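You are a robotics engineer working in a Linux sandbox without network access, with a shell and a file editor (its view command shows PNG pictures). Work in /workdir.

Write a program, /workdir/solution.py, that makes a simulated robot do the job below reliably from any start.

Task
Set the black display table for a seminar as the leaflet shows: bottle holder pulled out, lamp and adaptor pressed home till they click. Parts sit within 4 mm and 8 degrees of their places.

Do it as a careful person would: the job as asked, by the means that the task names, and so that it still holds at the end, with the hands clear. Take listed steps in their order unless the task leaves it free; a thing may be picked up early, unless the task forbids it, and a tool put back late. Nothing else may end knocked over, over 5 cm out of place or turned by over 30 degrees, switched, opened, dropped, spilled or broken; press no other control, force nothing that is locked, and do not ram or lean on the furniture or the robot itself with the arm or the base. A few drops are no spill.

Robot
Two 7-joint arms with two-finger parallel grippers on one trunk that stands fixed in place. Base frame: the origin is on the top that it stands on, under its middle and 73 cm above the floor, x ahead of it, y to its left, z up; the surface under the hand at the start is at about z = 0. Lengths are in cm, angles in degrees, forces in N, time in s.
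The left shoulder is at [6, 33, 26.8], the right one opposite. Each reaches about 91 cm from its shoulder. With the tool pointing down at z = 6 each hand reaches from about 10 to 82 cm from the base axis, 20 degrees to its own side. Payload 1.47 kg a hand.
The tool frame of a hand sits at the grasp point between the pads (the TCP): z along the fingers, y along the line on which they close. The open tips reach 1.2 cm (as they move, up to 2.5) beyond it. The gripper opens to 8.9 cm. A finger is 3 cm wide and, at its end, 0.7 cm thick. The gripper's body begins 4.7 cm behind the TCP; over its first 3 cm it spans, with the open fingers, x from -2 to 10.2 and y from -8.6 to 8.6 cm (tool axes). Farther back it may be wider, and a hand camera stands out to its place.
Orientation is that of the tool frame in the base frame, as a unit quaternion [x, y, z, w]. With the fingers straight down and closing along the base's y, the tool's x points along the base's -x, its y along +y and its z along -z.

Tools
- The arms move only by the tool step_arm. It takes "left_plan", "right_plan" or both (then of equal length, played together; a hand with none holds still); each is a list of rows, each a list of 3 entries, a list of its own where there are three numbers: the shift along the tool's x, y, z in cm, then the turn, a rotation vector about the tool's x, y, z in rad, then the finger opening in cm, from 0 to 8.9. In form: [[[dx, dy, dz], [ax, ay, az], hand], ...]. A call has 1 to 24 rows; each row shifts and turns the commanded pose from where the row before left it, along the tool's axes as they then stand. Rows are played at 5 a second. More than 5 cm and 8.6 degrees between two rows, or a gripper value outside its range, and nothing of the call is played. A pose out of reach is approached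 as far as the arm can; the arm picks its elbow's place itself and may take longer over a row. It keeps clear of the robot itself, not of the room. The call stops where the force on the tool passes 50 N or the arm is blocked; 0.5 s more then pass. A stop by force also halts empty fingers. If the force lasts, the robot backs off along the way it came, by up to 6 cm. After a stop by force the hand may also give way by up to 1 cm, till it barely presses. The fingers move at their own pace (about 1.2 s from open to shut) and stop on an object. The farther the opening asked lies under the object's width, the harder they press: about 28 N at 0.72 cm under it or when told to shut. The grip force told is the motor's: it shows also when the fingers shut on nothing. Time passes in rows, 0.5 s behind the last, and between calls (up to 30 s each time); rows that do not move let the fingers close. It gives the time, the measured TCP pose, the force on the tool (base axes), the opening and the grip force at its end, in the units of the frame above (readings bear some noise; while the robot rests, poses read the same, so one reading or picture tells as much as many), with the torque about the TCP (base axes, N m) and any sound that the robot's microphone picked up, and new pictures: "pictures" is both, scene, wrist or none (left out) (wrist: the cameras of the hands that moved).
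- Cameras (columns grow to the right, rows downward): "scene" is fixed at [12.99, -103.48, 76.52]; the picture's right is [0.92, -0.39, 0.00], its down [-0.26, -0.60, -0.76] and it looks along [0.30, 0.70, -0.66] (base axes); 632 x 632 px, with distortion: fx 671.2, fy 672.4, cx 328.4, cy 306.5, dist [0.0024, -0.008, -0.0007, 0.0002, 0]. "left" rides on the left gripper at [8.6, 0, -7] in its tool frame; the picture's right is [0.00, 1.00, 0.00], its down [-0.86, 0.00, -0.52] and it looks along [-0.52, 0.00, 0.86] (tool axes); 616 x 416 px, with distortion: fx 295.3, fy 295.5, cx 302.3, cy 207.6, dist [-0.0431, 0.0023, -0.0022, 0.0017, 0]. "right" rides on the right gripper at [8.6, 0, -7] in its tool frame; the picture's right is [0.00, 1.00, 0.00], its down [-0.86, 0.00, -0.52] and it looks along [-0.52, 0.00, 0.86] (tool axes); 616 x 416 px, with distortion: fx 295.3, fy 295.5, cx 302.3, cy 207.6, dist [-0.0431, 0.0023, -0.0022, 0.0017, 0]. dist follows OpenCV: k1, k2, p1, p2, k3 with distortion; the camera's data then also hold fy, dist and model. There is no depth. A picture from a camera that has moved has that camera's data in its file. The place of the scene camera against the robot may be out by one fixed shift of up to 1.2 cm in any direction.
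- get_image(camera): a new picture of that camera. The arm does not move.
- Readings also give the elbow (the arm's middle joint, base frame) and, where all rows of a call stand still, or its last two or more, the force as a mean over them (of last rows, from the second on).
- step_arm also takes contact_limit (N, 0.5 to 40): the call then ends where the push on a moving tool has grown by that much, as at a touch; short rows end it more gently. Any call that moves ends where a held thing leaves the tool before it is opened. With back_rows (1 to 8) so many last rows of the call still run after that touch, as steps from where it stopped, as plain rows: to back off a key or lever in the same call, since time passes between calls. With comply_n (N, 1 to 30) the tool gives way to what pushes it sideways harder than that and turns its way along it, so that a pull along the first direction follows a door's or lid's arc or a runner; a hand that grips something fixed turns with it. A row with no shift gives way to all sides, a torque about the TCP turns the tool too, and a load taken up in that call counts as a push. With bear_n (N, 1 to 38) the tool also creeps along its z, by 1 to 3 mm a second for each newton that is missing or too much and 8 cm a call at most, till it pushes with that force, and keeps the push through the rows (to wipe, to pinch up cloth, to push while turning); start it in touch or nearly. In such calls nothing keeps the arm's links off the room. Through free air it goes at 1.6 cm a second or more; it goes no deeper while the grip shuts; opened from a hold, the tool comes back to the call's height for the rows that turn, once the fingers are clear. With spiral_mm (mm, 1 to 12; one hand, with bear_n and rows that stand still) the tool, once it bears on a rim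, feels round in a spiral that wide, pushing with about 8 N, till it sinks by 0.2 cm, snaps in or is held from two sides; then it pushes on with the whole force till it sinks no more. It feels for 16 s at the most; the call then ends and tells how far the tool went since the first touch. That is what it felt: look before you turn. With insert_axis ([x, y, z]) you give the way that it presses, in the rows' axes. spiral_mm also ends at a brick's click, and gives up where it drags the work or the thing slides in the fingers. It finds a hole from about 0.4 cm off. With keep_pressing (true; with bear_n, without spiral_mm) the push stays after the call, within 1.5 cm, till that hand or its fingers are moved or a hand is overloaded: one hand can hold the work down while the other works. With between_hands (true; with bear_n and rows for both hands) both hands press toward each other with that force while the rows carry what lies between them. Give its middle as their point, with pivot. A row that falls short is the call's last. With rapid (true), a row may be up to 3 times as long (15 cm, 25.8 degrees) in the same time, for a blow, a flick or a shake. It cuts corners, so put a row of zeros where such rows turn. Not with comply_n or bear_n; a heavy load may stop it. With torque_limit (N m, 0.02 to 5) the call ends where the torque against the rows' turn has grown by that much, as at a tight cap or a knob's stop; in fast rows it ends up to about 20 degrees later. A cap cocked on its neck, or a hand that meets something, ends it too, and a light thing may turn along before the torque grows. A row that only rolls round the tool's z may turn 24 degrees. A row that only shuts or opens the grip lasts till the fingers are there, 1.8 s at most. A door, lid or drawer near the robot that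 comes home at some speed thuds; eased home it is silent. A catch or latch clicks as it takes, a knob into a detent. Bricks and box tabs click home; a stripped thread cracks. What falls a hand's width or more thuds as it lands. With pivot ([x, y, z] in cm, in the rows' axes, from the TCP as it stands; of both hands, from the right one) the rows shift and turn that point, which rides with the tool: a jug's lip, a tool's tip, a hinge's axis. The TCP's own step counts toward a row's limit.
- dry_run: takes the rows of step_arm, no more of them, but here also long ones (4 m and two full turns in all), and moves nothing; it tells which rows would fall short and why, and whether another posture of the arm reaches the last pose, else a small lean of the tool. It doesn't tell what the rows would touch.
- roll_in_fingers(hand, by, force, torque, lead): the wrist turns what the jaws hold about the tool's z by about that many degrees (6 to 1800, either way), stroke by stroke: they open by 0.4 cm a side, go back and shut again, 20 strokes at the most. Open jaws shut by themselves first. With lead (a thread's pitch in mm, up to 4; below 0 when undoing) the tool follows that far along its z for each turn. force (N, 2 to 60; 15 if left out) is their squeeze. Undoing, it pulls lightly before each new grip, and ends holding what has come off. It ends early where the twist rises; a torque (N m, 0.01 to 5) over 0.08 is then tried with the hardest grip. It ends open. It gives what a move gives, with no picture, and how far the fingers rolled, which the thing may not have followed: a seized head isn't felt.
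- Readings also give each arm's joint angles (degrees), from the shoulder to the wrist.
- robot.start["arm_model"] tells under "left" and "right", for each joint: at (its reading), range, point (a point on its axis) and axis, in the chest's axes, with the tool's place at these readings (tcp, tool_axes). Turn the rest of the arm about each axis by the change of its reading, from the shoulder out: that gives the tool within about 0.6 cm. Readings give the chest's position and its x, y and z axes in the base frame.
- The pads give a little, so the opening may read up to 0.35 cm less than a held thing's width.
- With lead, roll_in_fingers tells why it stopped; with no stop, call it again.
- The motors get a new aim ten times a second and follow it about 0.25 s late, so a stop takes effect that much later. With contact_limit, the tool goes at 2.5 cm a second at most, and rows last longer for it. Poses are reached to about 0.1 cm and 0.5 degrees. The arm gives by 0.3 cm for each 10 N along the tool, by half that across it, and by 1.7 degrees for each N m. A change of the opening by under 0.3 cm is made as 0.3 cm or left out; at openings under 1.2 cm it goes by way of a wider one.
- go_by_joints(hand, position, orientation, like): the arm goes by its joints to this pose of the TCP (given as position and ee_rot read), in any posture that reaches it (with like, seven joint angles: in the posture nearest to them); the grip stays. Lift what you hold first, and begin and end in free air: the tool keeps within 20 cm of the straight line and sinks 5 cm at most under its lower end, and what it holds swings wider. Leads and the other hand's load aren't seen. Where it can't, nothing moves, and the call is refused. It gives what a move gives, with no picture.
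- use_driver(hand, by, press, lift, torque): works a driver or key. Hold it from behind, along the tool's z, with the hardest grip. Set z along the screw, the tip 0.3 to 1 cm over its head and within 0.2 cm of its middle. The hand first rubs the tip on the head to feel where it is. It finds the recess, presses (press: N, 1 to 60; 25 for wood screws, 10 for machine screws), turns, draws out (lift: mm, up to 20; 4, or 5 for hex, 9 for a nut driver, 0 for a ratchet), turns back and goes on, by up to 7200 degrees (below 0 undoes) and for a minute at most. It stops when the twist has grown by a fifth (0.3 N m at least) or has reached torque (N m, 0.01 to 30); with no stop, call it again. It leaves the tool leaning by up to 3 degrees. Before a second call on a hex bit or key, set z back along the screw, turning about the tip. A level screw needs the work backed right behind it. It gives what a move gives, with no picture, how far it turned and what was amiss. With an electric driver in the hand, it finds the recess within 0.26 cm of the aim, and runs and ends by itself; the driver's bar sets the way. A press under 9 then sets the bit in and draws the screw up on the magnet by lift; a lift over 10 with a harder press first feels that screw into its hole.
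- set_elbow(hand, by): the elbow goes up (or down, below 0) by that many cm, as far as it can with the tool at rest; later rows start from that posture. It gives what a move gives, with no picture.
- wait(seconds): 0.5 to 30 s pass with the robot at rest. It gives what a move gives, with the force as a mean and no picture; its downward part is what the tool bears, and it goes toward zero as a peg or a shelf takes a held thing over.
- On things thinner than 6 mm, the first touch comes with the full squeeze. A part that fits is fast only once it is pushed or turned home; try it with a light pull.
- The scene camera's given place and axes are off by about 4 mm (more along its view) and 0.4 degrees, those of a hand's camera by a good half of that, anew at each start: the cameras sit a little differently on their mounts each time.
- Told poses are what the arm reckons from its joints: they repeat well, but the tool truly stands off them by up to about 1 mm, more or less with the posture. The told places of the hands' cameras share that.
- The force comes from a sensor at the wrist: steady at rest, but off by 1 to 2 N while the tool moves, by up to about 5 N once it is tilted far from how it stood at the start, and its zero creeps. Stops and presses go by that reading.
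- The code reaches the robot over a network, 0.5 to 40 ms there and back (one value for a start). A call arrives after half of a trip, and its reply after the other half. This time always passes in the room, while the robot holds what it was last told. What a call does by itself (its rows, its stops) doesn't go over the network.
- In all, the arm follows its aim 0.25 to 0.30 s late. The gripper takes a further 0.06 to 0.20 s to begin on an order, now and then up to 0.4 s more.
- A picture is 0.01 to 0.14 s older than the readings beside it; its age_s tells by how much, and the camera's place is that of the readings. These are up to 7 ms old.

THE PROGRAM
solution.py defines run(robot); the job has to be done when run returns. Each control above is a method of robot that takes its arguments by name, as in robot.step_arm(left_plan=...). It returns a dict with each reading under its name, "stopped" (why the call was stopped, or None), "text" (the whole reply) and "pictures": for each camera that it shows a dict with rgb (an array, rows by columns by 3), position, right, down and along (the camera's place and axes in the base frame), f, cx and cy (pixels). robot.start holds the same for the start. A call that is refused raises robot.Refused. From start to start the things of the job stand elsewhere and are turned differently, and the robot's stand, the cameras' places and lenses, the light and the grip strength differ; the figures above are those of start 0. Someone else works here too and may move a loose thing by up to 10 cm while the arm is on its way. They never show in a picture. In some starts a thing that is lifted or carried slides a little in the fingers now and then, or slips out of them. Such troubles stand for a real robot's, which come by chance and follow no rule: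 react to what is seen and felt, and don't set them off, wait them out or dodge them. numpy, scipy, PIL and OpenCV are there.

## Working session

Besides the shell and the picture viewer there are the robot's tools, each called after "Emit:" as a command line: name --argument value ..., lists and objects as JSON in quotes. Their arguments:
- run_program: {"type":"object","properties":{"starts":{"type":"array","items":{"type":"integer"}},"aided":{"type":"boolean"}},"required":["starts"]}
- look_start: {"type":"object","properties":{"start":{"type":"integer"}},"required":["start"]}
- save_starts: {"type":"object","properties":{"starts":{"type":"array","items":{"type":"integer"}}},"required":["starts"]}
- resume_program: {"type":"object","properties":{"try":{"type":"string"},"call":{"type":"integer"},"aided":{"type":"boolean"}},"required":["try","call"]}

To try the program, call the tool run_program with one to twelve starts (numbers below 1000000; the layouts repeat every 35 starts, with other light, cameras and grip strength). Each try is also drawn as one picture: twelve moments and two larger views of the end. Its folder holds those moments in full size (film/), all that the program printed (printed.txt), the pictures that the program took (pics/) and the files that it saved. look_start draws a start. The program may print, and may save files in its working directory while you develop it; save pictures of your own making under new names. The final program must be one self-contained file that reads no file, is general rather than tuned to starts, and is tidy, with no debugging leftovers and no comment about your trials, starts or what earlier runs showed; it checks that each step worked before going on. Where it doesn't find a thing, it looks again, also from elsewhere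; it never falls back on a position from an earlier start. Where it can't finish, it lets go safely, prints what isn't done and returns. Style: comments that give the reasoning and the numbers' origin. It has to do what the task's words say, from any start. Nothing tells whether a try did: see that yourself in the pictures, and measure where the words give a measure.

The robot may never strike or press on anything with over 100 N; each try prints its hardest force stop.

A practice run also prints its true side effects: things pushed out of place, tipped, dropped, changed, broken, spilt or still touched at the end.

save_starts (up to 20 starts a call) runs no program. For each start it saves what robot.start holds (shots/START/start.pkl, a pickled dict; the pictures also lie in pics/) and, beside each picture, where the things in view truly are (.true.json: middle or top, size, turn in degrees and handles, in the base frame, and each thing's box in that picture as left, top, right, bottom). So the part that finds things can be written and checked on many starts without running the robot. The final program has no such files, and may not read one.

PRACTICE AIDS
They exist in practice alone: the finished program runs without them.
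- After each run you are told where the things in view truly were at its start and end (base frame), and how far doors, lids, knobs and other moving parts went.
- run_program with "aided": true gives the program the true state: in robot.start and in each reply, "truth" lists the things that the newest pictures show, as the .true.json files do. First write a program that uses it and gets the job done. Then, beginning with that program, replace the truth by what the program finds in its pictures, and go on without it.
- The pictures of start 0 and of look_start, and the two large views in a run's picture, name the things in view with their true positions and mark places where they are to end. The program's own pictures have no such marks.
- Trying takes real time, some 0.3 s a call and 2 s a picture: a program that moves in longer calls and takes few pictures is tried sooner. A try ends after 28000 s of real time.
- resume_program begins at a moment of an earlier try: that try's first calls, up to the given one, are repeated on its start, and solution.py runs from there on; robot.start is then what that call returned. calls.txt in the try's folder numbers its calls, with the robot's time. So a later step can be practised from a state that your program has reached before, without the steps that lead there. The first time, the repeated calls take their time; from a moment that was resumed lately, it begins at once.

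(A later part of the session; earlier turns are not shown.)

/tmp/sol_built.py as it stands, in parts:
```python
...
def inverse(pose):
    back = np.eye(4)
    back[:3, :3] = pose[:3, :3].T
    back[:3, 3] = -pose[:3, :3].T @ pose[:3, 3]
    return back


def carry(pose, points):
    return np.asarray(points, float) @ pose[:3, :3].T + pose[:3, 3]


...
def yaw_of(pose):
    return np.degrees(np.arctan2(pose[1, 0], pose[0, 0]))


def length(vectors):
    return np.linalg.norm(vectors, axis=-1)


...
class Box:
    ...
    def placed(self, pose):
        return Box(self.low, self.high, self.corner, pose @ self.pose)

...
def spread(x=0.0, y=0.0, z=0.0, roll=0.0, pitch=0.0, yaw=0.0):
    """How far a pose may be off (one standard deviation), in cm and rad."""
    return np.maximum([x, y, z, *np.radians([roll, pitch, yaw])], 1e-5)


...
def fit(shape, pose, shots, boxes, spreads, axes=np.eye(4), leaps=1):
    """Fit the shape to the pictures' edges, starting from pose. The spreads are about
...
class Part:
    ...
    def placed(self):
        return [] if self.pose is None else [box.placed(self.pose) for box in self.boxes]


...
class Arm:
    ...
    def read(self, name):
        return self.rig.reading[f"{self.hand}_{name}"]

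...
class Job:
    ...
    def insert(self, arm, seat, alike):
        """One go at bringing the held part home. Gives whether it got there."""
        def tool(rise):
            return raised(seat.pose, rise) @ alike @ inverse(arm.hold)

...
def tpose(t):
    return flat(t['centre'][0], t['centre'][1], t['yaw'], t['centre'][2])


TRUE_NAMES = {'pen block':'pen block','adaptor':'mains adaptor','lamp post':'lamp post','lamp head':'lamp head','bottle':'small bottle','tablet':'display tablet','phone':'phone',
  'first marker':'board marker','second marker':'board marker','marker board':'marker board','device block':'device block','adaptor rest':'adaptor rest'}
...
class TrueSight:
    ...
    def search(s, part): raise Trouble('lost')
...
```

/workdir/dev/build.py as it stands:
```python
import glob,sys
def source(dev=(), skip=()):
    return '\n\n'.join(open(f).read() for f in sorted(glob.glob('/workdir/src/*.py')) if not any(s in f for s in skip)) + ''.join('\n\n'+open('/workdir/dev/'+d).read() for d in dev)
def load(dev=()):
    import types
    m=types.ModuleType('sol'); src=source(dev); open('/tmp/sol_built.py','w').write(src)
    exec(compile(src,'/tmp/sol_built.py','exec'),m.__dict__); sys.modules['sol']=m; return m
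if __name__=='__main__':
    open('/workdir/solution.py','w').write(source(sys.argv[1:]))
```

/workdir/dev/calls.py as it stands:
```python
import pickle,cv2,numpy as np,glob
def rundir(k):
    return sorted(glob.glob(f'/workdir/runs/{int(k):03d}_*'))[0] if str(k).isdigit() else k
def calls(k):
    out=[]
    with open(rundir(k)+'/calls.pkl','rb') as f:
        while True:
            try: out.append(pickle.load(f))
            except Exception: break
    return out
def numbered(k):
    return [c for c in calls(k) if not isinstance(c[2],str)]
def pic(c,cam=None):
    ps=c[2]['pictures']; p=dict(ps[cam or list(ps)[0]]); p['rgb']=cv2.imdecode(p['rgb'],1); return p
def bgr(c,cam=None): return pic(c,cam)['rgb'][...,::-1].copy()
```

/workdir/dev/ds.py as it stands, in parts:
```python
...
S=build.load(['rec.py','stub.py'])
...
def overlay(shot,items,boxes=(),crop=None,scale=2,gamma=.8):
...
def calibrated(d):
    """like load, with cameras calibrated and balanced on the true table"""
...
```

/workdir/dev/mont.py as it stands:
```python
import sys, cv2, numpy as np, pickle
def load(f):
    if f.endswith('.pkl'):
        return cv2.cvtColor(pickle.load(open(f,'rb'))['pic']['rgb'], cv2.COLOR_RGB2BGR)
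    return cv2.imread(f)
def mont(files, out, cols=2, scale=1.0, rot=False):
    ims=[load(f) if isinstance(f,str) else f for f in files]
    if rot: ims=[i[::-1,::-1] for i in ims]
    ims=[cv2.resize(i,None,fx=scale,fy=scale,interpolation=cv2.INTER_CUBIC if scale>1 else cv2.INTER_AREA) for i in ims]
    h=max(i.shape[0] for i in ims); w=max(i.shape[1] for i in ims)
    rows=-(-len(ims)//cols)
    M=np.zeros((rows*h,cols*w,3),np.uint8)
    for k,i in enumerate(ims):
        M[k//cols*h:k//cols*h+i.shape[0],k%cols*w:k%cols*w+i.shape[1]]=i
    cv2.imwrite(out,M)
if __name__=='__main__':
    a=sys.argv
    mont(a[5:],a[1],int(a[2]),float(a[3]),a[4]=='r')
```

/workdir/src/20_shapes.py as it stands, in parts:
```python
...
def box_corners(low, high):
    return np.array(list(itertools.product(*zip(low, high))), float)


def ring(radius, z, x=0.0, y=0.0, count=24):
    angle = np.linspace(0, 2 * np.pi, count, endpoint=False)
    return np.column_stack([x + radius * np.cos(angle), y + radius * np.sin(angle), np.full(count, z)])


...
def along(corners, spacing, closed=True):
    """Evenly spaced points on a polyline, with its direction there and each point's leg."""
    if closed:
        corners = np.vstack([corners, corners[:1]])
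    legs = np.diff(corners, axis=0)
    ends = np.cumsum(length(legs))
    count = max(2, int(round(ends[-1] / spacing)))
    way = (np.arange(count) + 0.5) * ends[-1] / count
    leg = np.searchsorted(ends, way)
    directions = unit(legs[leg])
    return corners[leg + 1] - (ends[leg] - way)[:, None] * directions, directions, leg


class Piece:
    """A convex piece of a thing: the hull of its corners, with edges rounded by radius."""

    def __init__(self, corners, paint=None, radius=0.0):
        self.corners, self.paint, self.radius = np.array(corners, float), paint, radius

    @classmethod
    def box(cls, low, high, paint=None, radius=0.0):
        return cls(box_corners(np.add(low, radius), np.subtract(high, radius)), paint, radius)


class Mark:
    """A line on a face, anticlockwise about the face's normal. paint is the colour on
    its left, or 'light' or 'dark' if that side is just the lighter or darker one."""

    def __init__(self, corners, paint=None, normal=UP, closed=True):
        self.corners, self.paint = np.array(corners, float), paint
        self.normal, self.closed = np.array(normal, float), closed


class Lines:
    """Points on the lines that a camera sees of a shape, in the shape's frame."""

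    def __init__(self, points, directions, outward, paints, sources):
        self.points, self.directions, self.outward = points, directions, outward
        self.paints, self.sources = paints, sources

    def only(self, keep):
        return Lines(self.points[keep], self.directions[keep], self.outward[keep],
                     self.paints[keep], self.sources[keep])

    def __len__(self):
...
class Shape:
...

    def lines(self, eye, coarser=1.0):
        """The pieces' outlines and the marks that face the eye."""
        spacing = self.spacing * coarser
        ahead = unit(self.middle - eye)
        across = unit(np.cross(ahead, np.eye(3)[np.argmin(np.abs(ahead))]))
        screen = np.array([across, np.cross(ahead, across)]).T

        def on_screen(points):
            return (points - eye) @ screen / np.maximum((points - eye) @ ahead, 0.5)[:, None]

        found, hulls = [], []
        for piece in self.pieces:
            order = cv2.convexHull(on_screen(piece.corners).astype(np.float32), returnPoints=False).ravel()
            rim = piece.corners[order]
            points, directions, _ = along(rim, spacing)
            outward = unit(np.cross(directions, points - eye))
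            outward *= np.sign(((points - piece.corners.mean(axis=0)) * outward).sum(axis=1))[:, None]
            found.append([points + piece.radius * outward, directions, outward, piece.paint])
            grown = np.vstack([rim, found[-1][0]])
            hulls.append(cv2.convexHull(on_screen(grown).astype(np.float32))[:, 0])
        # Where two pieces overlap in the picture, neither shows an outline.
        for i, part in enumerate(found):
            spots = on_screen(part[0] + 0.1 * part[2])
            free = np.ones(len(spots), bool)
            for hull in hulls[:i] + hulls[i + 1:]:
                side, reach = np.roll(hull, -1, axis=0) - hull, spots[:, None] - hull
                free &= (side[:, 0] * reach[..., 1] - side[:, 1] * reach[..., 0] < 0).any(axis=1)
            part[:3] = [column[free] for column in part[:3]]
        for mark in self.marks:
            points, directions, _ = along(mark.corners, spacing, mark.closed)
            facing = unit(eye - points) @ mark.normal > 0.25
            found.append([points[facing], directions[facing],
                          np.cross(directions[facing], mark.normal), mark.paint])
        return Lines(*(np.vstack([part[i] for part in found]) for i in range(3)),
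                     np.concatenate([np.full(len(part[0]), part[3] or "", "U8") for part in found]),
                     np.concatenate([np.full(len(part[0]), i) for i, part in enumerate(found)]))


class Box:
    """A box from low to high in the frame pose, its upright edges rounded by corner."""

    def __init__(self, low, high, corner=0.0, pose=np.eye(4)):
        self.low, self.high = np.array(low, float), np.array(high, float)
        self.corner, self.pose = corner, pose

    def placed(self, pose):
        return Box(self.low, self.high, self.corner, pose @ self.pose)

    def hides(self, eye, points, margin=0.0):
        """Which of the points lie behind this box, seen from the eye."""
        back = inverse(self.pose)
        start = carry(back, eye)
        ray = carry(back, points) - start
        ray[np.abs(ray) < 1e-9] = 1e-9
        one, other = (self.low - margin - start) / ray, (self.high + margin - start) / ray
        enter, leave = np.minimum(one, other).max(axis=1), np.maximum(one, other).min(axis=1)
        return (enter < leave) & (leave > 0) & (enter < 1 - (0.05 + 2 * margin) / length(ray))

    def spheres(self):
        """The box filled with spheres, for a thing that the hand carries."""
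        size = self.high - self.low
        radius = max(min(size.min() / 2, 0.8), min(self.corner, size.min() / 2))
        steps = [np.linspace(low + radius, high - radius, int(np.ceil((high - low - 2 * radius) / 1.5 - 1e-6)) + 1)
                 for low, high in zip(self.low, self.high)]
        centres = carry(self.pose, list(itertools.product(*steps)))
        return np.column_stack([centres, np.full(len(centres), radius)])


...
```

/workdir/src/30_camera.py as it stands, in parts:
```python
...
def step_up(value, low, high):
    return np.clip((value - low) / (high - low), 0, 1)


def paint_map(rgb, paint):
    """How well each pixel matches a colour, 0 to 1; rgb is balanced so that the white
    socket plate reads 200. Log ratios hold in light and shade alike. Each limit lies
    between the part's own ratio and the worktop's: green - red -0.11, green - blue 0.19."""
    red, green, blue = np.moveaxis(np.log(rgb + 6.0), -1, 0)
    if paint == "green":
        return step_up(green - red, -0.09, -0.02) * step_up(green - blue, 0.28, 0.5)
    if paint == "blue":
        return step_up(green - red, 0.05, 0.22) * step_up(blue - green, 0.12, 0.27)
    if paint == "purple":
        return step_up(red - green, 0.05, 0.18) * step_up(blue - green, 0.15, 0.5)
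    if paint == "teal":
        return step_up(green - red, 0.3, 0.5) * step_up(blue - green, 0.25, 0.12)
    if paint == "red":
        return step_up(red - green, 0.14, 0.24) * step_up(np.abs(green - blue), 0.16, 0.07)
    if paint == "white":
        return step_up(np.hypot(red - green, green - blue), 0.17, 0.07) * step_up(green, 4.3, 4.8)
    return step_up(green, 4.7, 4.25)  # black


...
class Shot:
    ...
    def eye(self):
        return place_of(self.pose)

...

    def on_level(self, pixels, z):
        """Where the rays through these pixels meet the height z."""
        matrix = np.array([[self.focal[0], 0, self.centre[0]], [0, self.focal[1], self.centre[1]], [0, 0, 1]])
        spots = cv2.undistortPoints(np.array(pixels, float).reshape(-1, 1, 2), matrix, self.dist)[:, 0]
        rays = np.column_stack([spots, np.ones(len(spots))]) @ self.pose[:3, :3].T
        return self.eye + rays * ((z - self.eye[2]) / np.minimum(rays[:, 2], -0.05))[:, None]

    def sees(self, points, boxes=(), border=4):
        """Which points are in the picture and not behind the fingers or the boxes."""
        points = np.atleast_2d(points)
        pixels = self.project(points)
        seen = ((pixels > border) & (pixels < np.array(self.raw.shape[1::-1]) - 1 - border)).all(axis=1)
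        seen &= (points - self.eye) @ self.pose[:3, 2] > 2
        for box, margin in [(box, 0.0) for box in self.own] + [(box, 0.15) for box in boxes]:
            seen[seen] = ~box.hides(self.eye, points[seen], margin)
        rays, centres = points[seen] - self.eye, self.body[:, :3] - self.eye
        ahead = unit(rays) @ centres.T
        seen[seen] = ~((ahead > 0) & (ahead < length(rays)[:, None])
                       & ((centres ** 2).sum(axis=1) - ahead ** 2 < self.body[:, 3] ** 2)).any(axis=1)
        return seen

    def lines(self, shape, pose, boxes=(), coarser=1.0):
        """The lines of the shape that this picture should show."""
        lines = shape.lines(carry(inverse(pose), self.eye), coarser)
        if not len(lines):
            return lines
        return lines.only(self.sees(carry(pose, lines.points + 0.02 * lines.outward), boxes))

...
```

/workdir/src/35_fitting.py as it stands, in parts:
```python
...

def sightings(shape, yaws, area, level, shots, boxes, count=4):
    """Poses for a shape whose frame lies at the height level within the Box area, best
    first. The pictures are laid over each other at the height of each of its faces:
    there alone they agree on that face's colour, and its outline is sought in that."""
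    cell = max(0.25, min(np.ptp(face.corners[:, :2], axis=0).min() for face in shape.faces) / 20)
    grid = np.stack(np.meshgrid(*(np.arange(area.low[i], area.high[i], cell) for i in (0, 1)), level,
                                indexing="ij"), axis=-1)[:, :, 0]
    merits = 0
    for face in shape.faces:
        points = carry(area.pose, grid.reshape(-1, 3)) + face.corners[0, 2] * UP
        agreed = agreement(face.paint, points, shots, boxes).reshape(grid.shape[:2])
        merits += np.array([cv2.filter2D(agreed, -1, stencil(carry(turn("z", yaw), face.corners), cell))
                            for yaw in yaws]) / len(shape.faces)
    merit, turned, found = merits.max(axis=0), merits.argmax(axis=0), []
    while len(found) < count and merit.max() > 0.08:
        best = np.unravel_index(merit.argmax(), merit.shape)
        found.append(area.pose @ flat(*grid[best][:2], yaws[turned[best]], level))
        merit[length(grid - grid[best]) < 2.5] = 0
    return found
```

View /workdir/v/a.png

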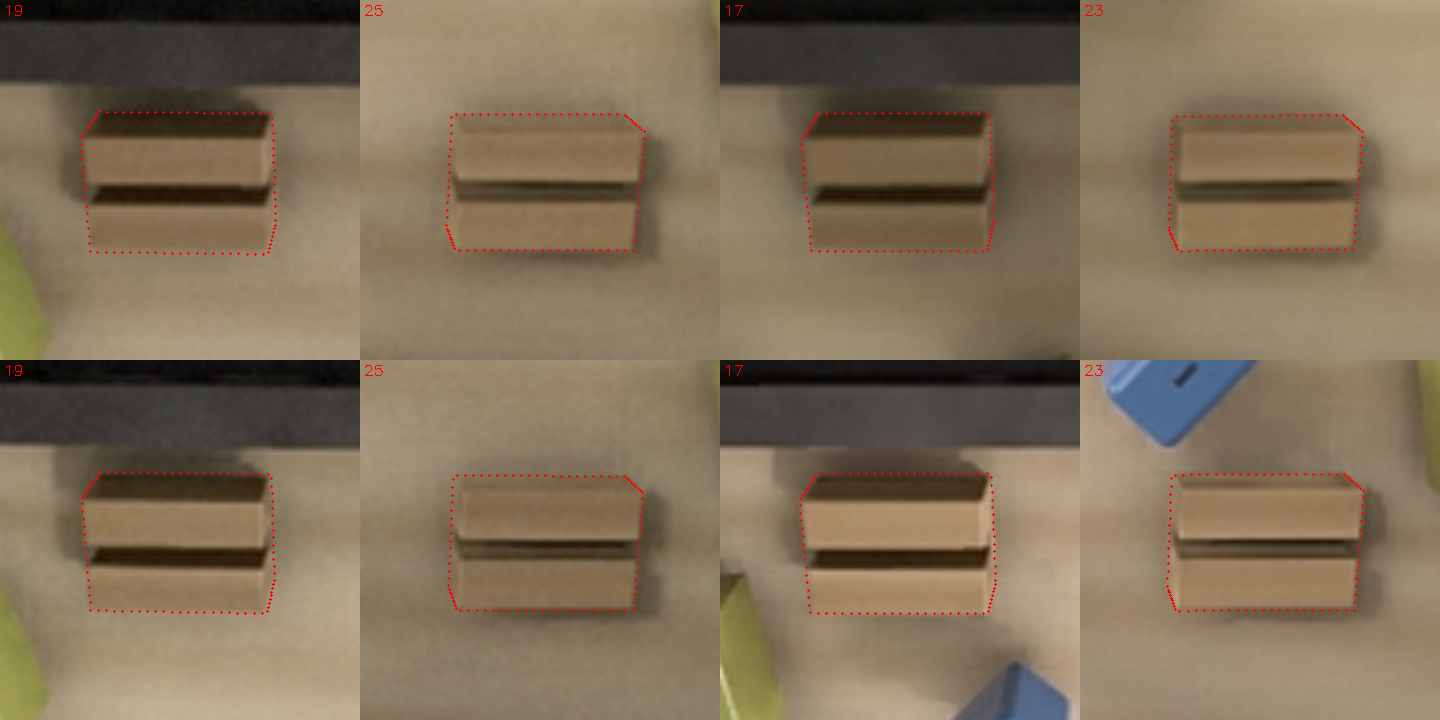

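```bash
cd /workdir && python3 - <<'E'
p='src/30_camera.py'; s=open(p).read()
s=s.replace('''    if paint == "white":''','''    if paint == "timber":
        return step_up(red - green, 0.14, 0.18) * step_up(green - blue, 0.18, 0.26)
    if paint == "white":''')
open(p,'w').write(s)
E
cat > /tmp/t4.py <<'E'
import sys; sys.path.insert(0,'/workdir/dev')
from ds import *
ims=[]
for d,items in (('runs/011_start43',(('pen block',20),('first marker',60),('adaptor',167),('lamp post',219),('lamp head',286))),
                ('runs/014_start43',(('bottle',65),('tablet',175),('phone',211))),
                ('runs/014_start39',(('tablet',133),('phone',None),('adaptor',None)))):
    rig,T,shots=calibrated(d); P=T.parts; by={s.n:s for s in shots}
    for name,n in items:
        if n is None:
            import re; n=int(re.search(r'check %s \w+ call (\d+)'%name,open(d+'/log.txt').read()).group(1))
        s=by[n]; part=P[name]
        t=min([t for t in s.truth if t['name']==S.TRUE_NAMES[name]],key=lambda t:S.length(t['centre'][:2]-s.tool[:2,3])); p0=S.tpose(t)
        boxes=[b for k in ('table','marker board','device block') for b in P[k].placed()]
        f=S.fit(part.shape,p0,[s],boxes,S.spread(.3,.3,yaw=3))
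        print(name,n,(f.pose-p0)[:3,3],round(S.yaw_of(S.inverse(p0)@f.pose),1),round(f.support,2),f.count)
        top=S.carry(p0,[0,0,part.boxes[0].high[2]*.6])
        ims.append(overlay(s,[(part.shape,f.pose,(0,0,255))],boxes,(top,95),2))
mont(ims,'/workdir/v/a.png',4,1)
E
OMP_NUM_THREADS=1 python3 /tmp/t4.py
```

```text
pen block 20 [ 0.02 -0.12 -0.  ] -1.4 0.76 125
first marker 60 [ 0.14 -0.03  0.  ] -0.1 0.84 72
adaptor 167 [ 0.14 -0.02 -0.  ] 1.4 0.52 58
lamp post 219 [0.04 0.1  0.  ] -0.7 0.94 125
lamp head 286 [-0.05 -0.03 -0.  ] -0.1 1.0 97
bottle 65 [-0.05  0.03 -0.  ] -0.2 0.8 43
tablet 175 [ 0.01 -0.47 -0.  ] 0.2 0.86 81
phone 211 [-0.47 -0.09 -0.  ] 0.3 0.95 123
tablet 133 [-0.   -0.06  0.  ] -0.6 0.86 82
phone 163 [-0.04  0.01 -0.  ] -0.7 0.78 123
adaptor 23 [-0.18  0.09 -0.  ] -1.1 0.67 58
```

View /workdir/v/a.png

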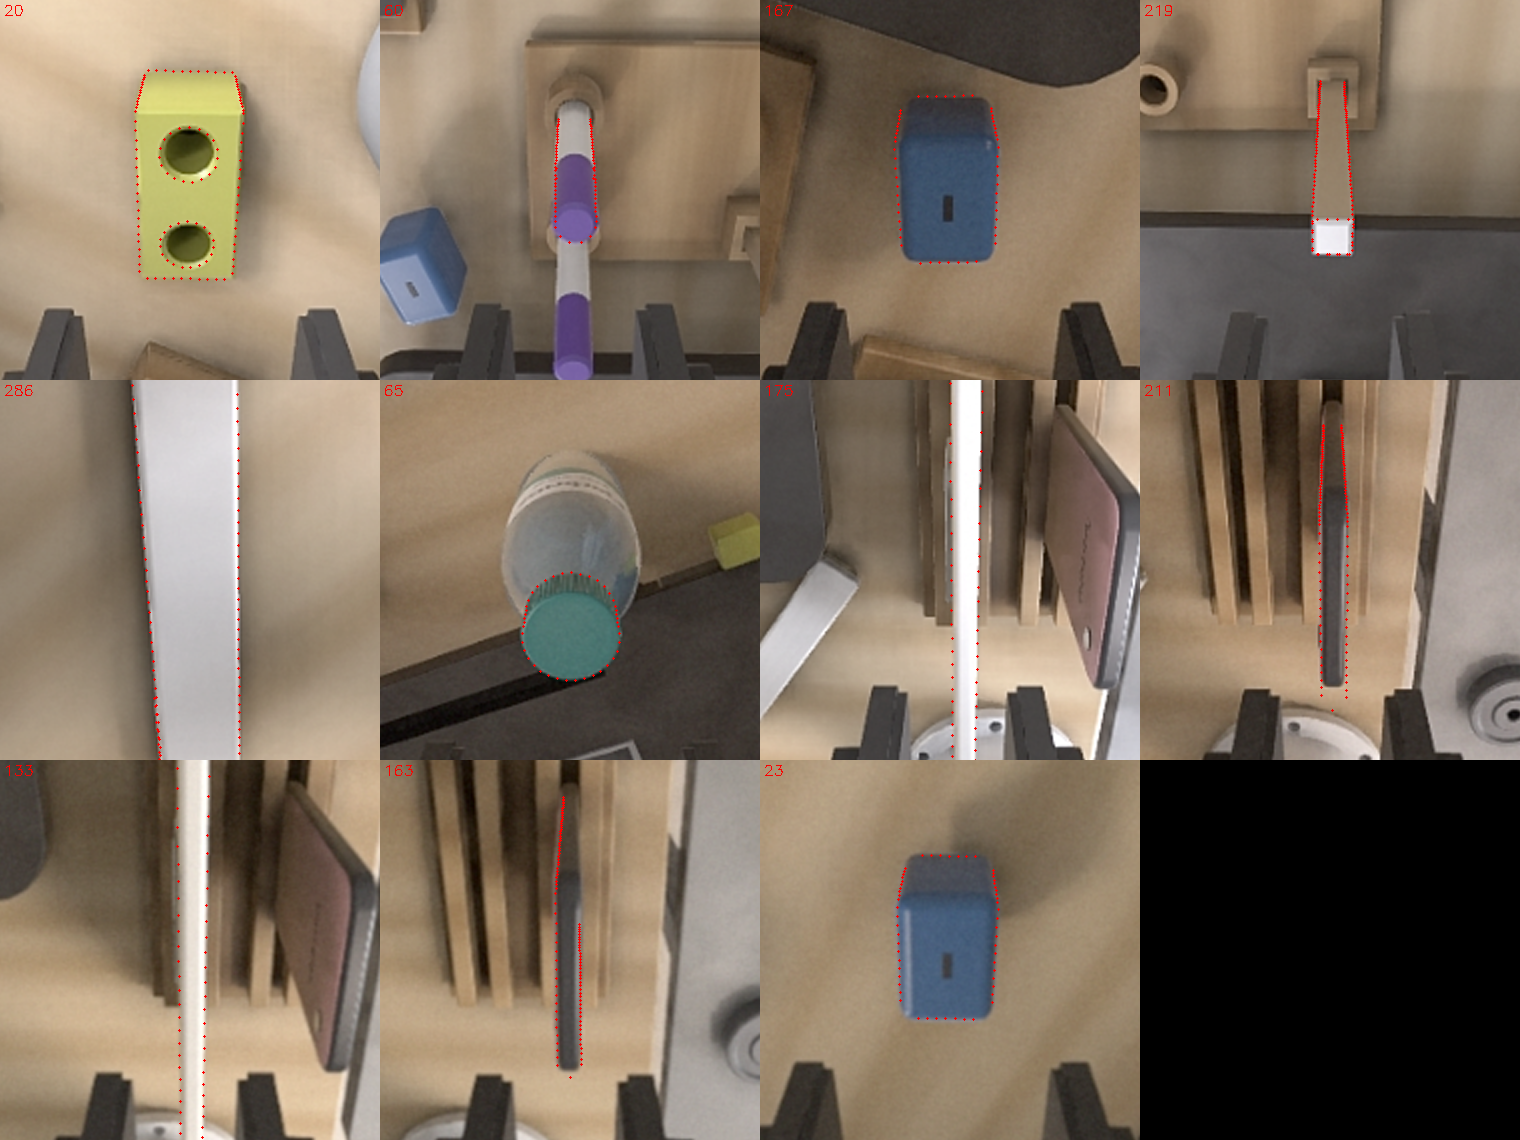

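```bash
cd /workdir && python3 - <<'E'
p='src/20_shapes.py'; s=open(p).read()
a=s.index("class Piece:"); b=s.index("class Mark:")
s=s[:a]+'''class Piece:
    """A convex piece of a thing: the hull of its corners."""

    def __init__(self, corners, paint=None):
        self.corners, self.paint = np.array(corners, float), paint

    @classmethod
    def box(cls, low, high, paint=None, radii=0.05):
        """A box whose edges are rounded, by one radius or by one for each axis."""
        ball = np.vstack([ring(np.cos(angle), np.sin(angle), count=16) for angle in np.radians(range(-90, 91, 30))])
        return cls(np.vstack([corner + ball * radii for corner in
                              box_corners(np.add(low, radii), np.subtract(high, radii))]), paint)

    @classmethod
    def rod(cls, levels, paint=None, x=0.0):
        """A round, upright piece, given by pairs of radius and height."""
        return cls(np.vstack([ring(radius, z, x) for radius, z in levels]), paint)


'''+s[b:]
s=s.replace('''            rim = piece.corners[order]
            points, directions, _ = along(rim, spacing)
''','''            points, directions = along(piece.corners[order], spacing)
''').replace('''            found.append([points + piece.radius * outward, directions, outward, piece.paint])
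            grown = np.vstack([rim, found[-1][0]])
            hulls.append(cv2.convexHull(on_screen(grown).astype(np.float32))[:, 0])
''','''            found.append([points, directions, outward, piece.paint])
            hulls.append(on_screen(piece.corners[order]))
''').replace("points, directions, _ = along(mark.corners","points, directions = along(mark.corners")
s=s.replace("with its direction there and each point's leg.","with its direction there.").replace("[:, None] * directions, directions, leg","[:, None] * directions, directions")
s=s.replace('''    def __init__(self, points, directions, outward, paints, sources):
        self.points, self.directions, self.outward = points, directions, outward
        self.paints, self.sources = paints, sources

    def only(self, keep):
        return Lines(self.points[keep], self.directions[keep], self.outward[keep],
                     self.paints[keep], self.sources[keep])
''','''    def __init__(self, points, directions, outward, paints):
        self.points, self.directions, self.outward, self.paints = points, directions, outward, paints

    def only(self, keep):
        return Lines(self.points[keep], self.directions[keep], self.outward[keep], self.paints[keep])
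''').replace('''"U8") for part in found]),
                     np.concatenate([np.full(len(part[0]), i) for i, part in enumerate(found)]))''','''"U8") for part in found]))''')
s=s.replace('''    def lines(self, eye, coarser=1.0):
        """The pieces' outlines and the marks that face the eye."""
        spacing = self.spacing * coarser
''','''    def lines(self, eye):
        """The pieces' outlines and the marks that face the eye."""
        spacing = self.spacing
''').replace("        spacing = self.spacing\n","").replace("[order], spacing)","[order], self.spacing)").replace("mark.corners, spacing,","mark.corners, self.spacing,")
s=s.replace('''        return Lines(*(np''','''        return Lines(*(np''')
s=s.replace('''class Box:''','''    def face_lying(self, turned):
        """The face that its first piece shows to the sky when the shape is turned so."""
        corners = carry(turned, self.pieces[0].corners)
        rim = cv2.convexHull(corners[:, :2].astype(np.float32))[:, 0]
        return Mark(np.column_stack([rim, np.full(len(rim), 0.7 * corners[:, 2].max())]), self.faces[0].paint)


class Box:''').replace('''found]))


    def face_lying''','''found]))

    def face_lying''')
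open(p,'w').write(s)
p='src/30_camera.py'; s=open(p).read()
s=s.replace("def lines(self, shape, pose, boxes=(), coarser=1.0):","def lines(self, shape, pose, boxes):").replace("self.eye), coarser)","self.eye))")
a=s.index("    def on_level("); b=s.index("    def sees(")
s=s[:a]+s[b:]
open(p,'w').write(s)
p='src/35_fitting.py'; s=open(p).read()
s=s.replace('def sightings(shape, yaws','def sightings(faces, yaws').replace('shape.faces','faces').replace('''Poses for a shape whose frame lies at the height level within the Box area, best
    first. The pictures are laid over each other at the height of each of its faces:''','''Level poses at that height and within the Box area for a thing with these faces,
    best first. The pictures are laid over each other at the height of each face:''')
open(p,'w').write(s)
E
sed -n '/^class Part/,/^class Seat/p' src/40_parts.py | head -5; grep -n "def box_corners" -A3 src/20_shapes.py
cat > /tmp/t5.py <<'E'
import sys; sys.path.insert(0,'/workdir/dev')
from calls import *; import numpy as np
from mont import mont
C=numbered('runs/011_start43'); 
ims=[bgr(C[n]) for n in (293,304)]
C=numbered('runs/014_start43'); ims+=[bgr(C[n]) for n in (189,199,226,245)]
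mont([(255*(i/255.)**.8).astype(np.uint8) for i in ims],'/workdir/v/a.png',3,.85)
E
python3 /tmp/t5.py
```

```text
class Part:
    """A thing, with its pose once it has been found. The frame of a loose part lies
    in its middle, z up as it stands."""

    def __init__(self, name, shape, boxes, grips=(), alike=(0,)):
5:def box_corners(low, high):
6-    return np.array(list(itertools.product(*zip(low, high))), float)
7-
8-
```

View /workdir/v/a.png

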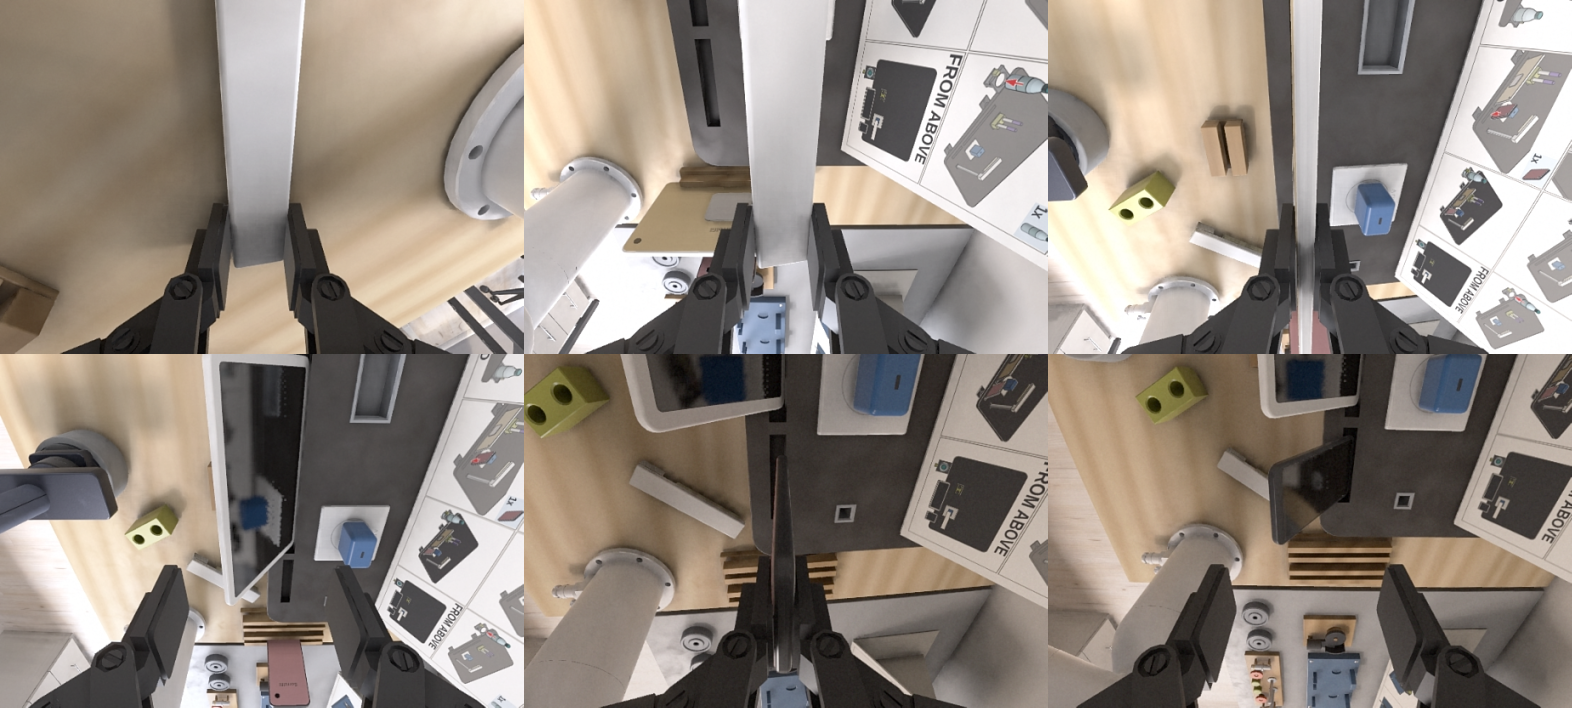

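```bash
cd /workdir && ls && ls src dev runs && wc -l src/* && cat src/10_geometry.py src/20_shapes.py
```

```text
dev
pics
runs
shots
solution.py
src
start0
v
dev:
base.py
build.py
cal1.pkl
calls.py
data.py
ds.py
e1.py
e2.py
e3.py
e4.py
e5.py
e6.py
e7.py
e8.py
kin.py
log.sh
m_table.py
meas.py
mont.py
opt.py
plantest.py
rec.py
show.py
stub.py
why.py

runs:
002_start1
004_start1
005_start1
006_start1
007_start1
008_start1
009_start0
009_start8
010_start35
010_start36
010_start37
010_start38
010_start39
010_start40
010_start41
010_start42
010_start43
010_start44
010_start45
010_start46
011_start43
012_start43
013_start38
013_start43
014_start39
014_start43

src:
10_geometry.py
20_shapes.py
30_camera.py
35_fitting.py
40_parts.py
50_arm.py
55_motion.py
60_planning.py
80_job.py
   95 src/10_geometry.py
  168 src/20_shapes.py
  169 src/30_camera.py
  155 src/35_fitting.py
  201 src/40_parts.py
  155 src/50_arm.py
  245 src/55_motion.py
  153 src/60_planning.py
  190 src/80_job.py
 1531 total
import collections
import functools
import heapq
import itertools

import cv2
import numpy as np
from scipy.spatial.transform import Rotation

HANDS = ("left", "right")
UP = np.array([0.0, 0.0, 1.0])


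class Trouble(Exception):
    """A step did not work; the message says what was seen or felt."""


# ---------------------------------------------------------------------------
# Poses: 4 x 4 matrices, lengths in cm, angles in degrees unless named otherwise
# ---------------------------------------------------------------------------

def at(x=0.0, y=0.0, z=0.0):
    pose = np.eye(4)
    pose[:3, 3] = x, y, z
    return pose


def turn(axis, degrees):
    i, j = {"x": (1, 2), "y": (2, 0), "z": (0, 1)}[axis]
    c, s = np.cos(np.radians(degrees)), np.sin(np.radians(degrees))
    pose = np.eye(4)
    pose[i, i], pose[i, j], pose[j, i], pose[j, j] = c, -s, s, c
    return pose


def flat(x, y, yaw, z=0.0):
    return at(x, y, z) @ turn("z", yaw)


def raised(pose, by):
    return at(0, 0, by) @ pose


def twist(six):
    """The pose made of a shift (cm) and a rotation vector (rad)."""
    pose = at(*six[:3])
    pose[:3, :3] = cv2.Rodrigues(np.array(six[3:], float))[0]
    return pose


def rotation_vector(pose):
    return cv2.Rodrigues(np.ascontiguousarray(pose[:3, :3]))[0].ravel()


def inverse(pose):
    back = np.eye(4)
    back[:3, :3] = pose[:3, :3].T
    back[:3, 3] = -pose[:3, :3].T @ pose[:3, 3]
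    return back


def carry(pose, points):
    return np.asarray(points, float) @ pose[:3, :3].T + pose[:3, 3]


def place_of(pose):
    return pose[:3, 3]


def yaw_of(pose):
    return np.degrees(np.arctan2(pose[1, 0], pose[0, 0]))


def length(vectors):
    return np.linalg.norm(vectors, axis=-1)


def unit(vectors):
    return vectors / np.maximum(length(vectors), 1e-9)[..., None]


def gap(a, b):
    """Distance (cm) and angle (degrees) between two poses."""
    return length(place_of(a) - place_of(b)), np.degrees(length(rotation_vector(inverse(a) @ b)))


def between(a, b, share):
    """The pose that share of the way from a to b, along a straight line."""
    pose = a @ twist([0, 0, 0, *(share * rotation_vector(inverse(a) @ b))])
    pose[:3, 3] = place_of(a) + share * (place_of(b) - place_of(a))
    return pose


# Fingers straight down, closing along y, the hand's camera on the robot's side.
DOWN = turn("y", 180)
# ---------------------------------------------------------------------------
# Shapes: what a thing looks like (pieces, marks) and what room it takes (boxes)
# ---------------------------------------------------------------------------

def box_corners(low, high):
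    return np.array(list(itertools.product(*zip(low, high))), float)


def ring(radius, z, x=0.0, y=0.0, count=24):
    angle = np.linspace(0, 2 * np.pi, count, endpoint=False)
    return np.column_stack([x + radius * np.cos(angle), y + radius * np.sin(angle), np.full(count, z)])


def oblong(x, y, z, deep, wide):
    """The corners of a level rectangle about (x, y), anticlockwise."""
    return np.array([(x + i * deep / 2, y + j * wide / 2, z) for i, j in ((-1, -1), (1, -1), (1, 1), (-1, 1))])


def along(corners, spacing, closed=True):
    """Evenly spaced points on a polyline, with its direction there."""
    if closed:
        corners = np.vstack([corners, corners[:1]])
    legs = np.diff(corners, axis=0)
    ends = np.cumsum(length(legs))
    count = max(2, int(round(ends[-1] / spacing)))
    way = (np.arange(count) + 0.5) * ends[-1] / count
    leg = np.searchsorted(ends, way)
    directions = unit(legs[leg])
    return corners[leg + 1] - (ends[leg] - way)[:, None] * directions, directions


class Piece:
    """A convex piece of a thing: the hull of its corners."""

    def __init__(self, corners, paint=None):
        self.corners, self.paint = np.array(corners, float), paint

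    @classmethod
    def box(cls, low, high, paint=None, radii=0.05):
        """A box whose edges are rounded, by one radius or by one for each axis."""
        ball = np.vstack([ring(np.cos(angle), np.sin(angle), count=16) for angle in np.radians(range(-90, 91, 30))])
        return cls(np.vstack([corner + ball * radii for corner in
                              box_corners(np.add(low, radii), np.subtract(high, radii))]), paint)

    @classmethod
    def rod(cls, levels, paint=None, x=0.0):
        """A round, upright piece, given by pairs of radius and height."""
        return cls(np.vstack([ring(radius, z, x) for radius, z in levels]), paint)


class Mark:
    """A line on a face, anticlockwise about the face's normal. paint is the colour on
    its left, or 'light' or 'dark' if that side is just the lighter or darker one."""

    def __init__(self, corners, paint=None, normal=UP, closed=True):
        self.corners, self.paint = np.array(corners, float), paint
        self.normal, self.closed = np.array(normal, float), closed


class Lines:
    """Points on the lines that a camera sees of a shape, in the shape's frame."""

    def __init__(self, points, directions, outward, paints):
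        self.points, self.directions, self.outward, self.paints = points, directions, outward, paints

    def only(self, keep):
        return Lines(self.points[keep], self.directions[keep], self.outward[keep], self.paints[keep])

    def __len__(self):
        return len(self.points)


class Shape:
    """faces are level Marks of one colour each, by which the thing is sought from above."""

    def __init__(self, pieces=(), marks=(), faces=(), spacing=0.3):
        self.pieces, self.marks, self.faces, self.spacing = list(pieces), list(marks), faces, spacing
        self.middle = np.vstack([part.corners for part in self.pieces + self.marks]).mean(axis=0)

    def lines(self, eye):
        """The pieces' outlines and the marks that face the eye."""
        ahead = unit(self.middle - eye)
        across = unit(np.cross(ahead, np.eye(3)[np.argmin(np.abs(ahead))]))
        screen = np.array([across, np.cross(ahead, across)]).T

        def on_screen(points):
            return (points - eye) @ screen / np.maximum((points - eye) @ ahead, 0.5)[:, None]

        found, hulls = [], []
        for piece in self.pieces:
            order = cv2.convexHull(on_screen(piece.corners).astype(np.float32), returnPoints=False).ravel()
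            points, directions = along(piece.corners[order], self.spacing)
            outward = unit(np.cross(directions, points - eye))
            outward *= np.sign(((points - piece.corners.mean(axis=0)) * outward).sum(axis=1))[:, None]
            found.append([points, directions, outward, piece.paint])
            hulls.append(on_screen(piece.corners[order]))
        # Where two pieces overlap in the picture, neither shows an outline.
        for i, part in enumerate(found):
            spots = on_screen(part[0] + 0.1 * part[2])
            free = np.ones(len(spots), bool)
            for hull in hulls[:i] + hulls[i + 1:]:
                side, reach = np.roll(hull, -1, axis=0) - hull, spots[:, None] - hull
                free &= (side[:, 0] * reach[..., 1] - side[:, 1] * reach[..., 0] < 0).any(axis=1)
            part[:3] = [column[free] for column in part[:3]]
        for mark in self.marks:
            points, directions = along(mark.corners, self.spacing, mark.closed)
            facing = unit(eye - points) @ mark.normal > 0.25
            found.append([points[facing], directions[facing],
                          np.cross(directions[facing], mark.normal), mark.paint])
        return Lines(*(np.vstack([part[i] for part in found]) for i in range(3)),
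                     np.concatenate([np.full(len(part[0]), part[3] or "", "U8") for part in found]))

    def face_lying(self, turned):
        """The face that its first piece shows to the sky when the shape is turned so."""
        corners = carry(turned, self.pieces[0].corners)
        rim = cv2.convexHull(corners[:, :2].astype(np.float32))[:, 0]
        return Mark(np.column_stack([rim, np.full(len(rim), 0.7 * corners[:, 2].max())]), self.faces[0].paint)


class Box:
    """A box from low to high in the frame pose, its upright edges rounded by corner."""

    def __init__(self, low, high, corner=0.0, pose=np.eye(4)):
        self.low, self.high = np.array(low, float), np.array(high, float)
        self.corner, self.pose = corner, pose

    def placed(self, pose):
        return Box(self.low, self.high, self.corner, pose @ self.pose)

    def hides(self, eye, points, margin=0.0):
        """Which of the points lie behind this box, seen from the eye."""
        back = inverse(self.pose)
        start = carry(back, eye)
        ray = carry(back, points) - start
        ray[np.abs(ray) < 1e-9] = 1e-9
        one, other = (self.low - margin - start) / ray, (self.high + margin - start) / ray
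        enter, leave = np.minimum(one, other).max(axis=1), np.maximum(one, other).min(axis=1)
        return (enter < leave) & (leave > 0) & (enter < 1 - (0.05 + 2 * margin) / length(ray))

    def spheres(self):
        """The box filled with spheres, for a thing that the hand carries."""
        size = self.high - self.low
        radius = max(min(size.min() / 2, 0.8), min(self.corner, size.min() / 2))
        steps = [np.linspace(low + radius, high - radius, int(np.ceil((high - low - 2 * radius) / 1.5 - 1e-6)) + 1)
                 for low, high in zip(self.low, self.high)]
        centres = carry(self.pose, list(itertools.product(*steps)))
        return np.column_stack([centres, np.full(len(centres), radius)])


class Obstacles:
    """Boxes, stacked so that many spheres can be tested against them at once."""

    def __init__(self, boxes):
        backs = np.array([at(*-(box.low + box.high) / 2) @ inverse(box.pose) for box in boxes])
        self.turns, self.shifts = backs[:, :3, :3].reshape(-1, 3).T, backs[:, :3, 3]
        self.corners = np.array([box.corner for box in boxes])
        self.halves = np.array([(box.high - box.low) / 2 - [box.corner, box.corner, 0] for box in boxes])

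    def clearances(self, spheres):
        """Each sphere's distance from each box; below 0 inside."""
        spheres = spheres.reshape(-1, 4)
        local = (spheres[:, :3] @ self.turns).reshape(len(spheres), -1, 3) + self.shifts
        over = np.abs(local) - self.halves
        level = (np.hypot(np.maximum(over[..., 0], 0), np.maximum(over[..., 1], 0))
                 + np.minimum(over[..., :2].max(axis=-1), 0) - self.corners)
        distance = (np.hypot(np.maximum(level, 0), np.maximum(over[..., 2], 0))
                    + np.minimum(np.maximum(level, over[..., 2]), 0))
        return distance - spheres[:, 3:]
```

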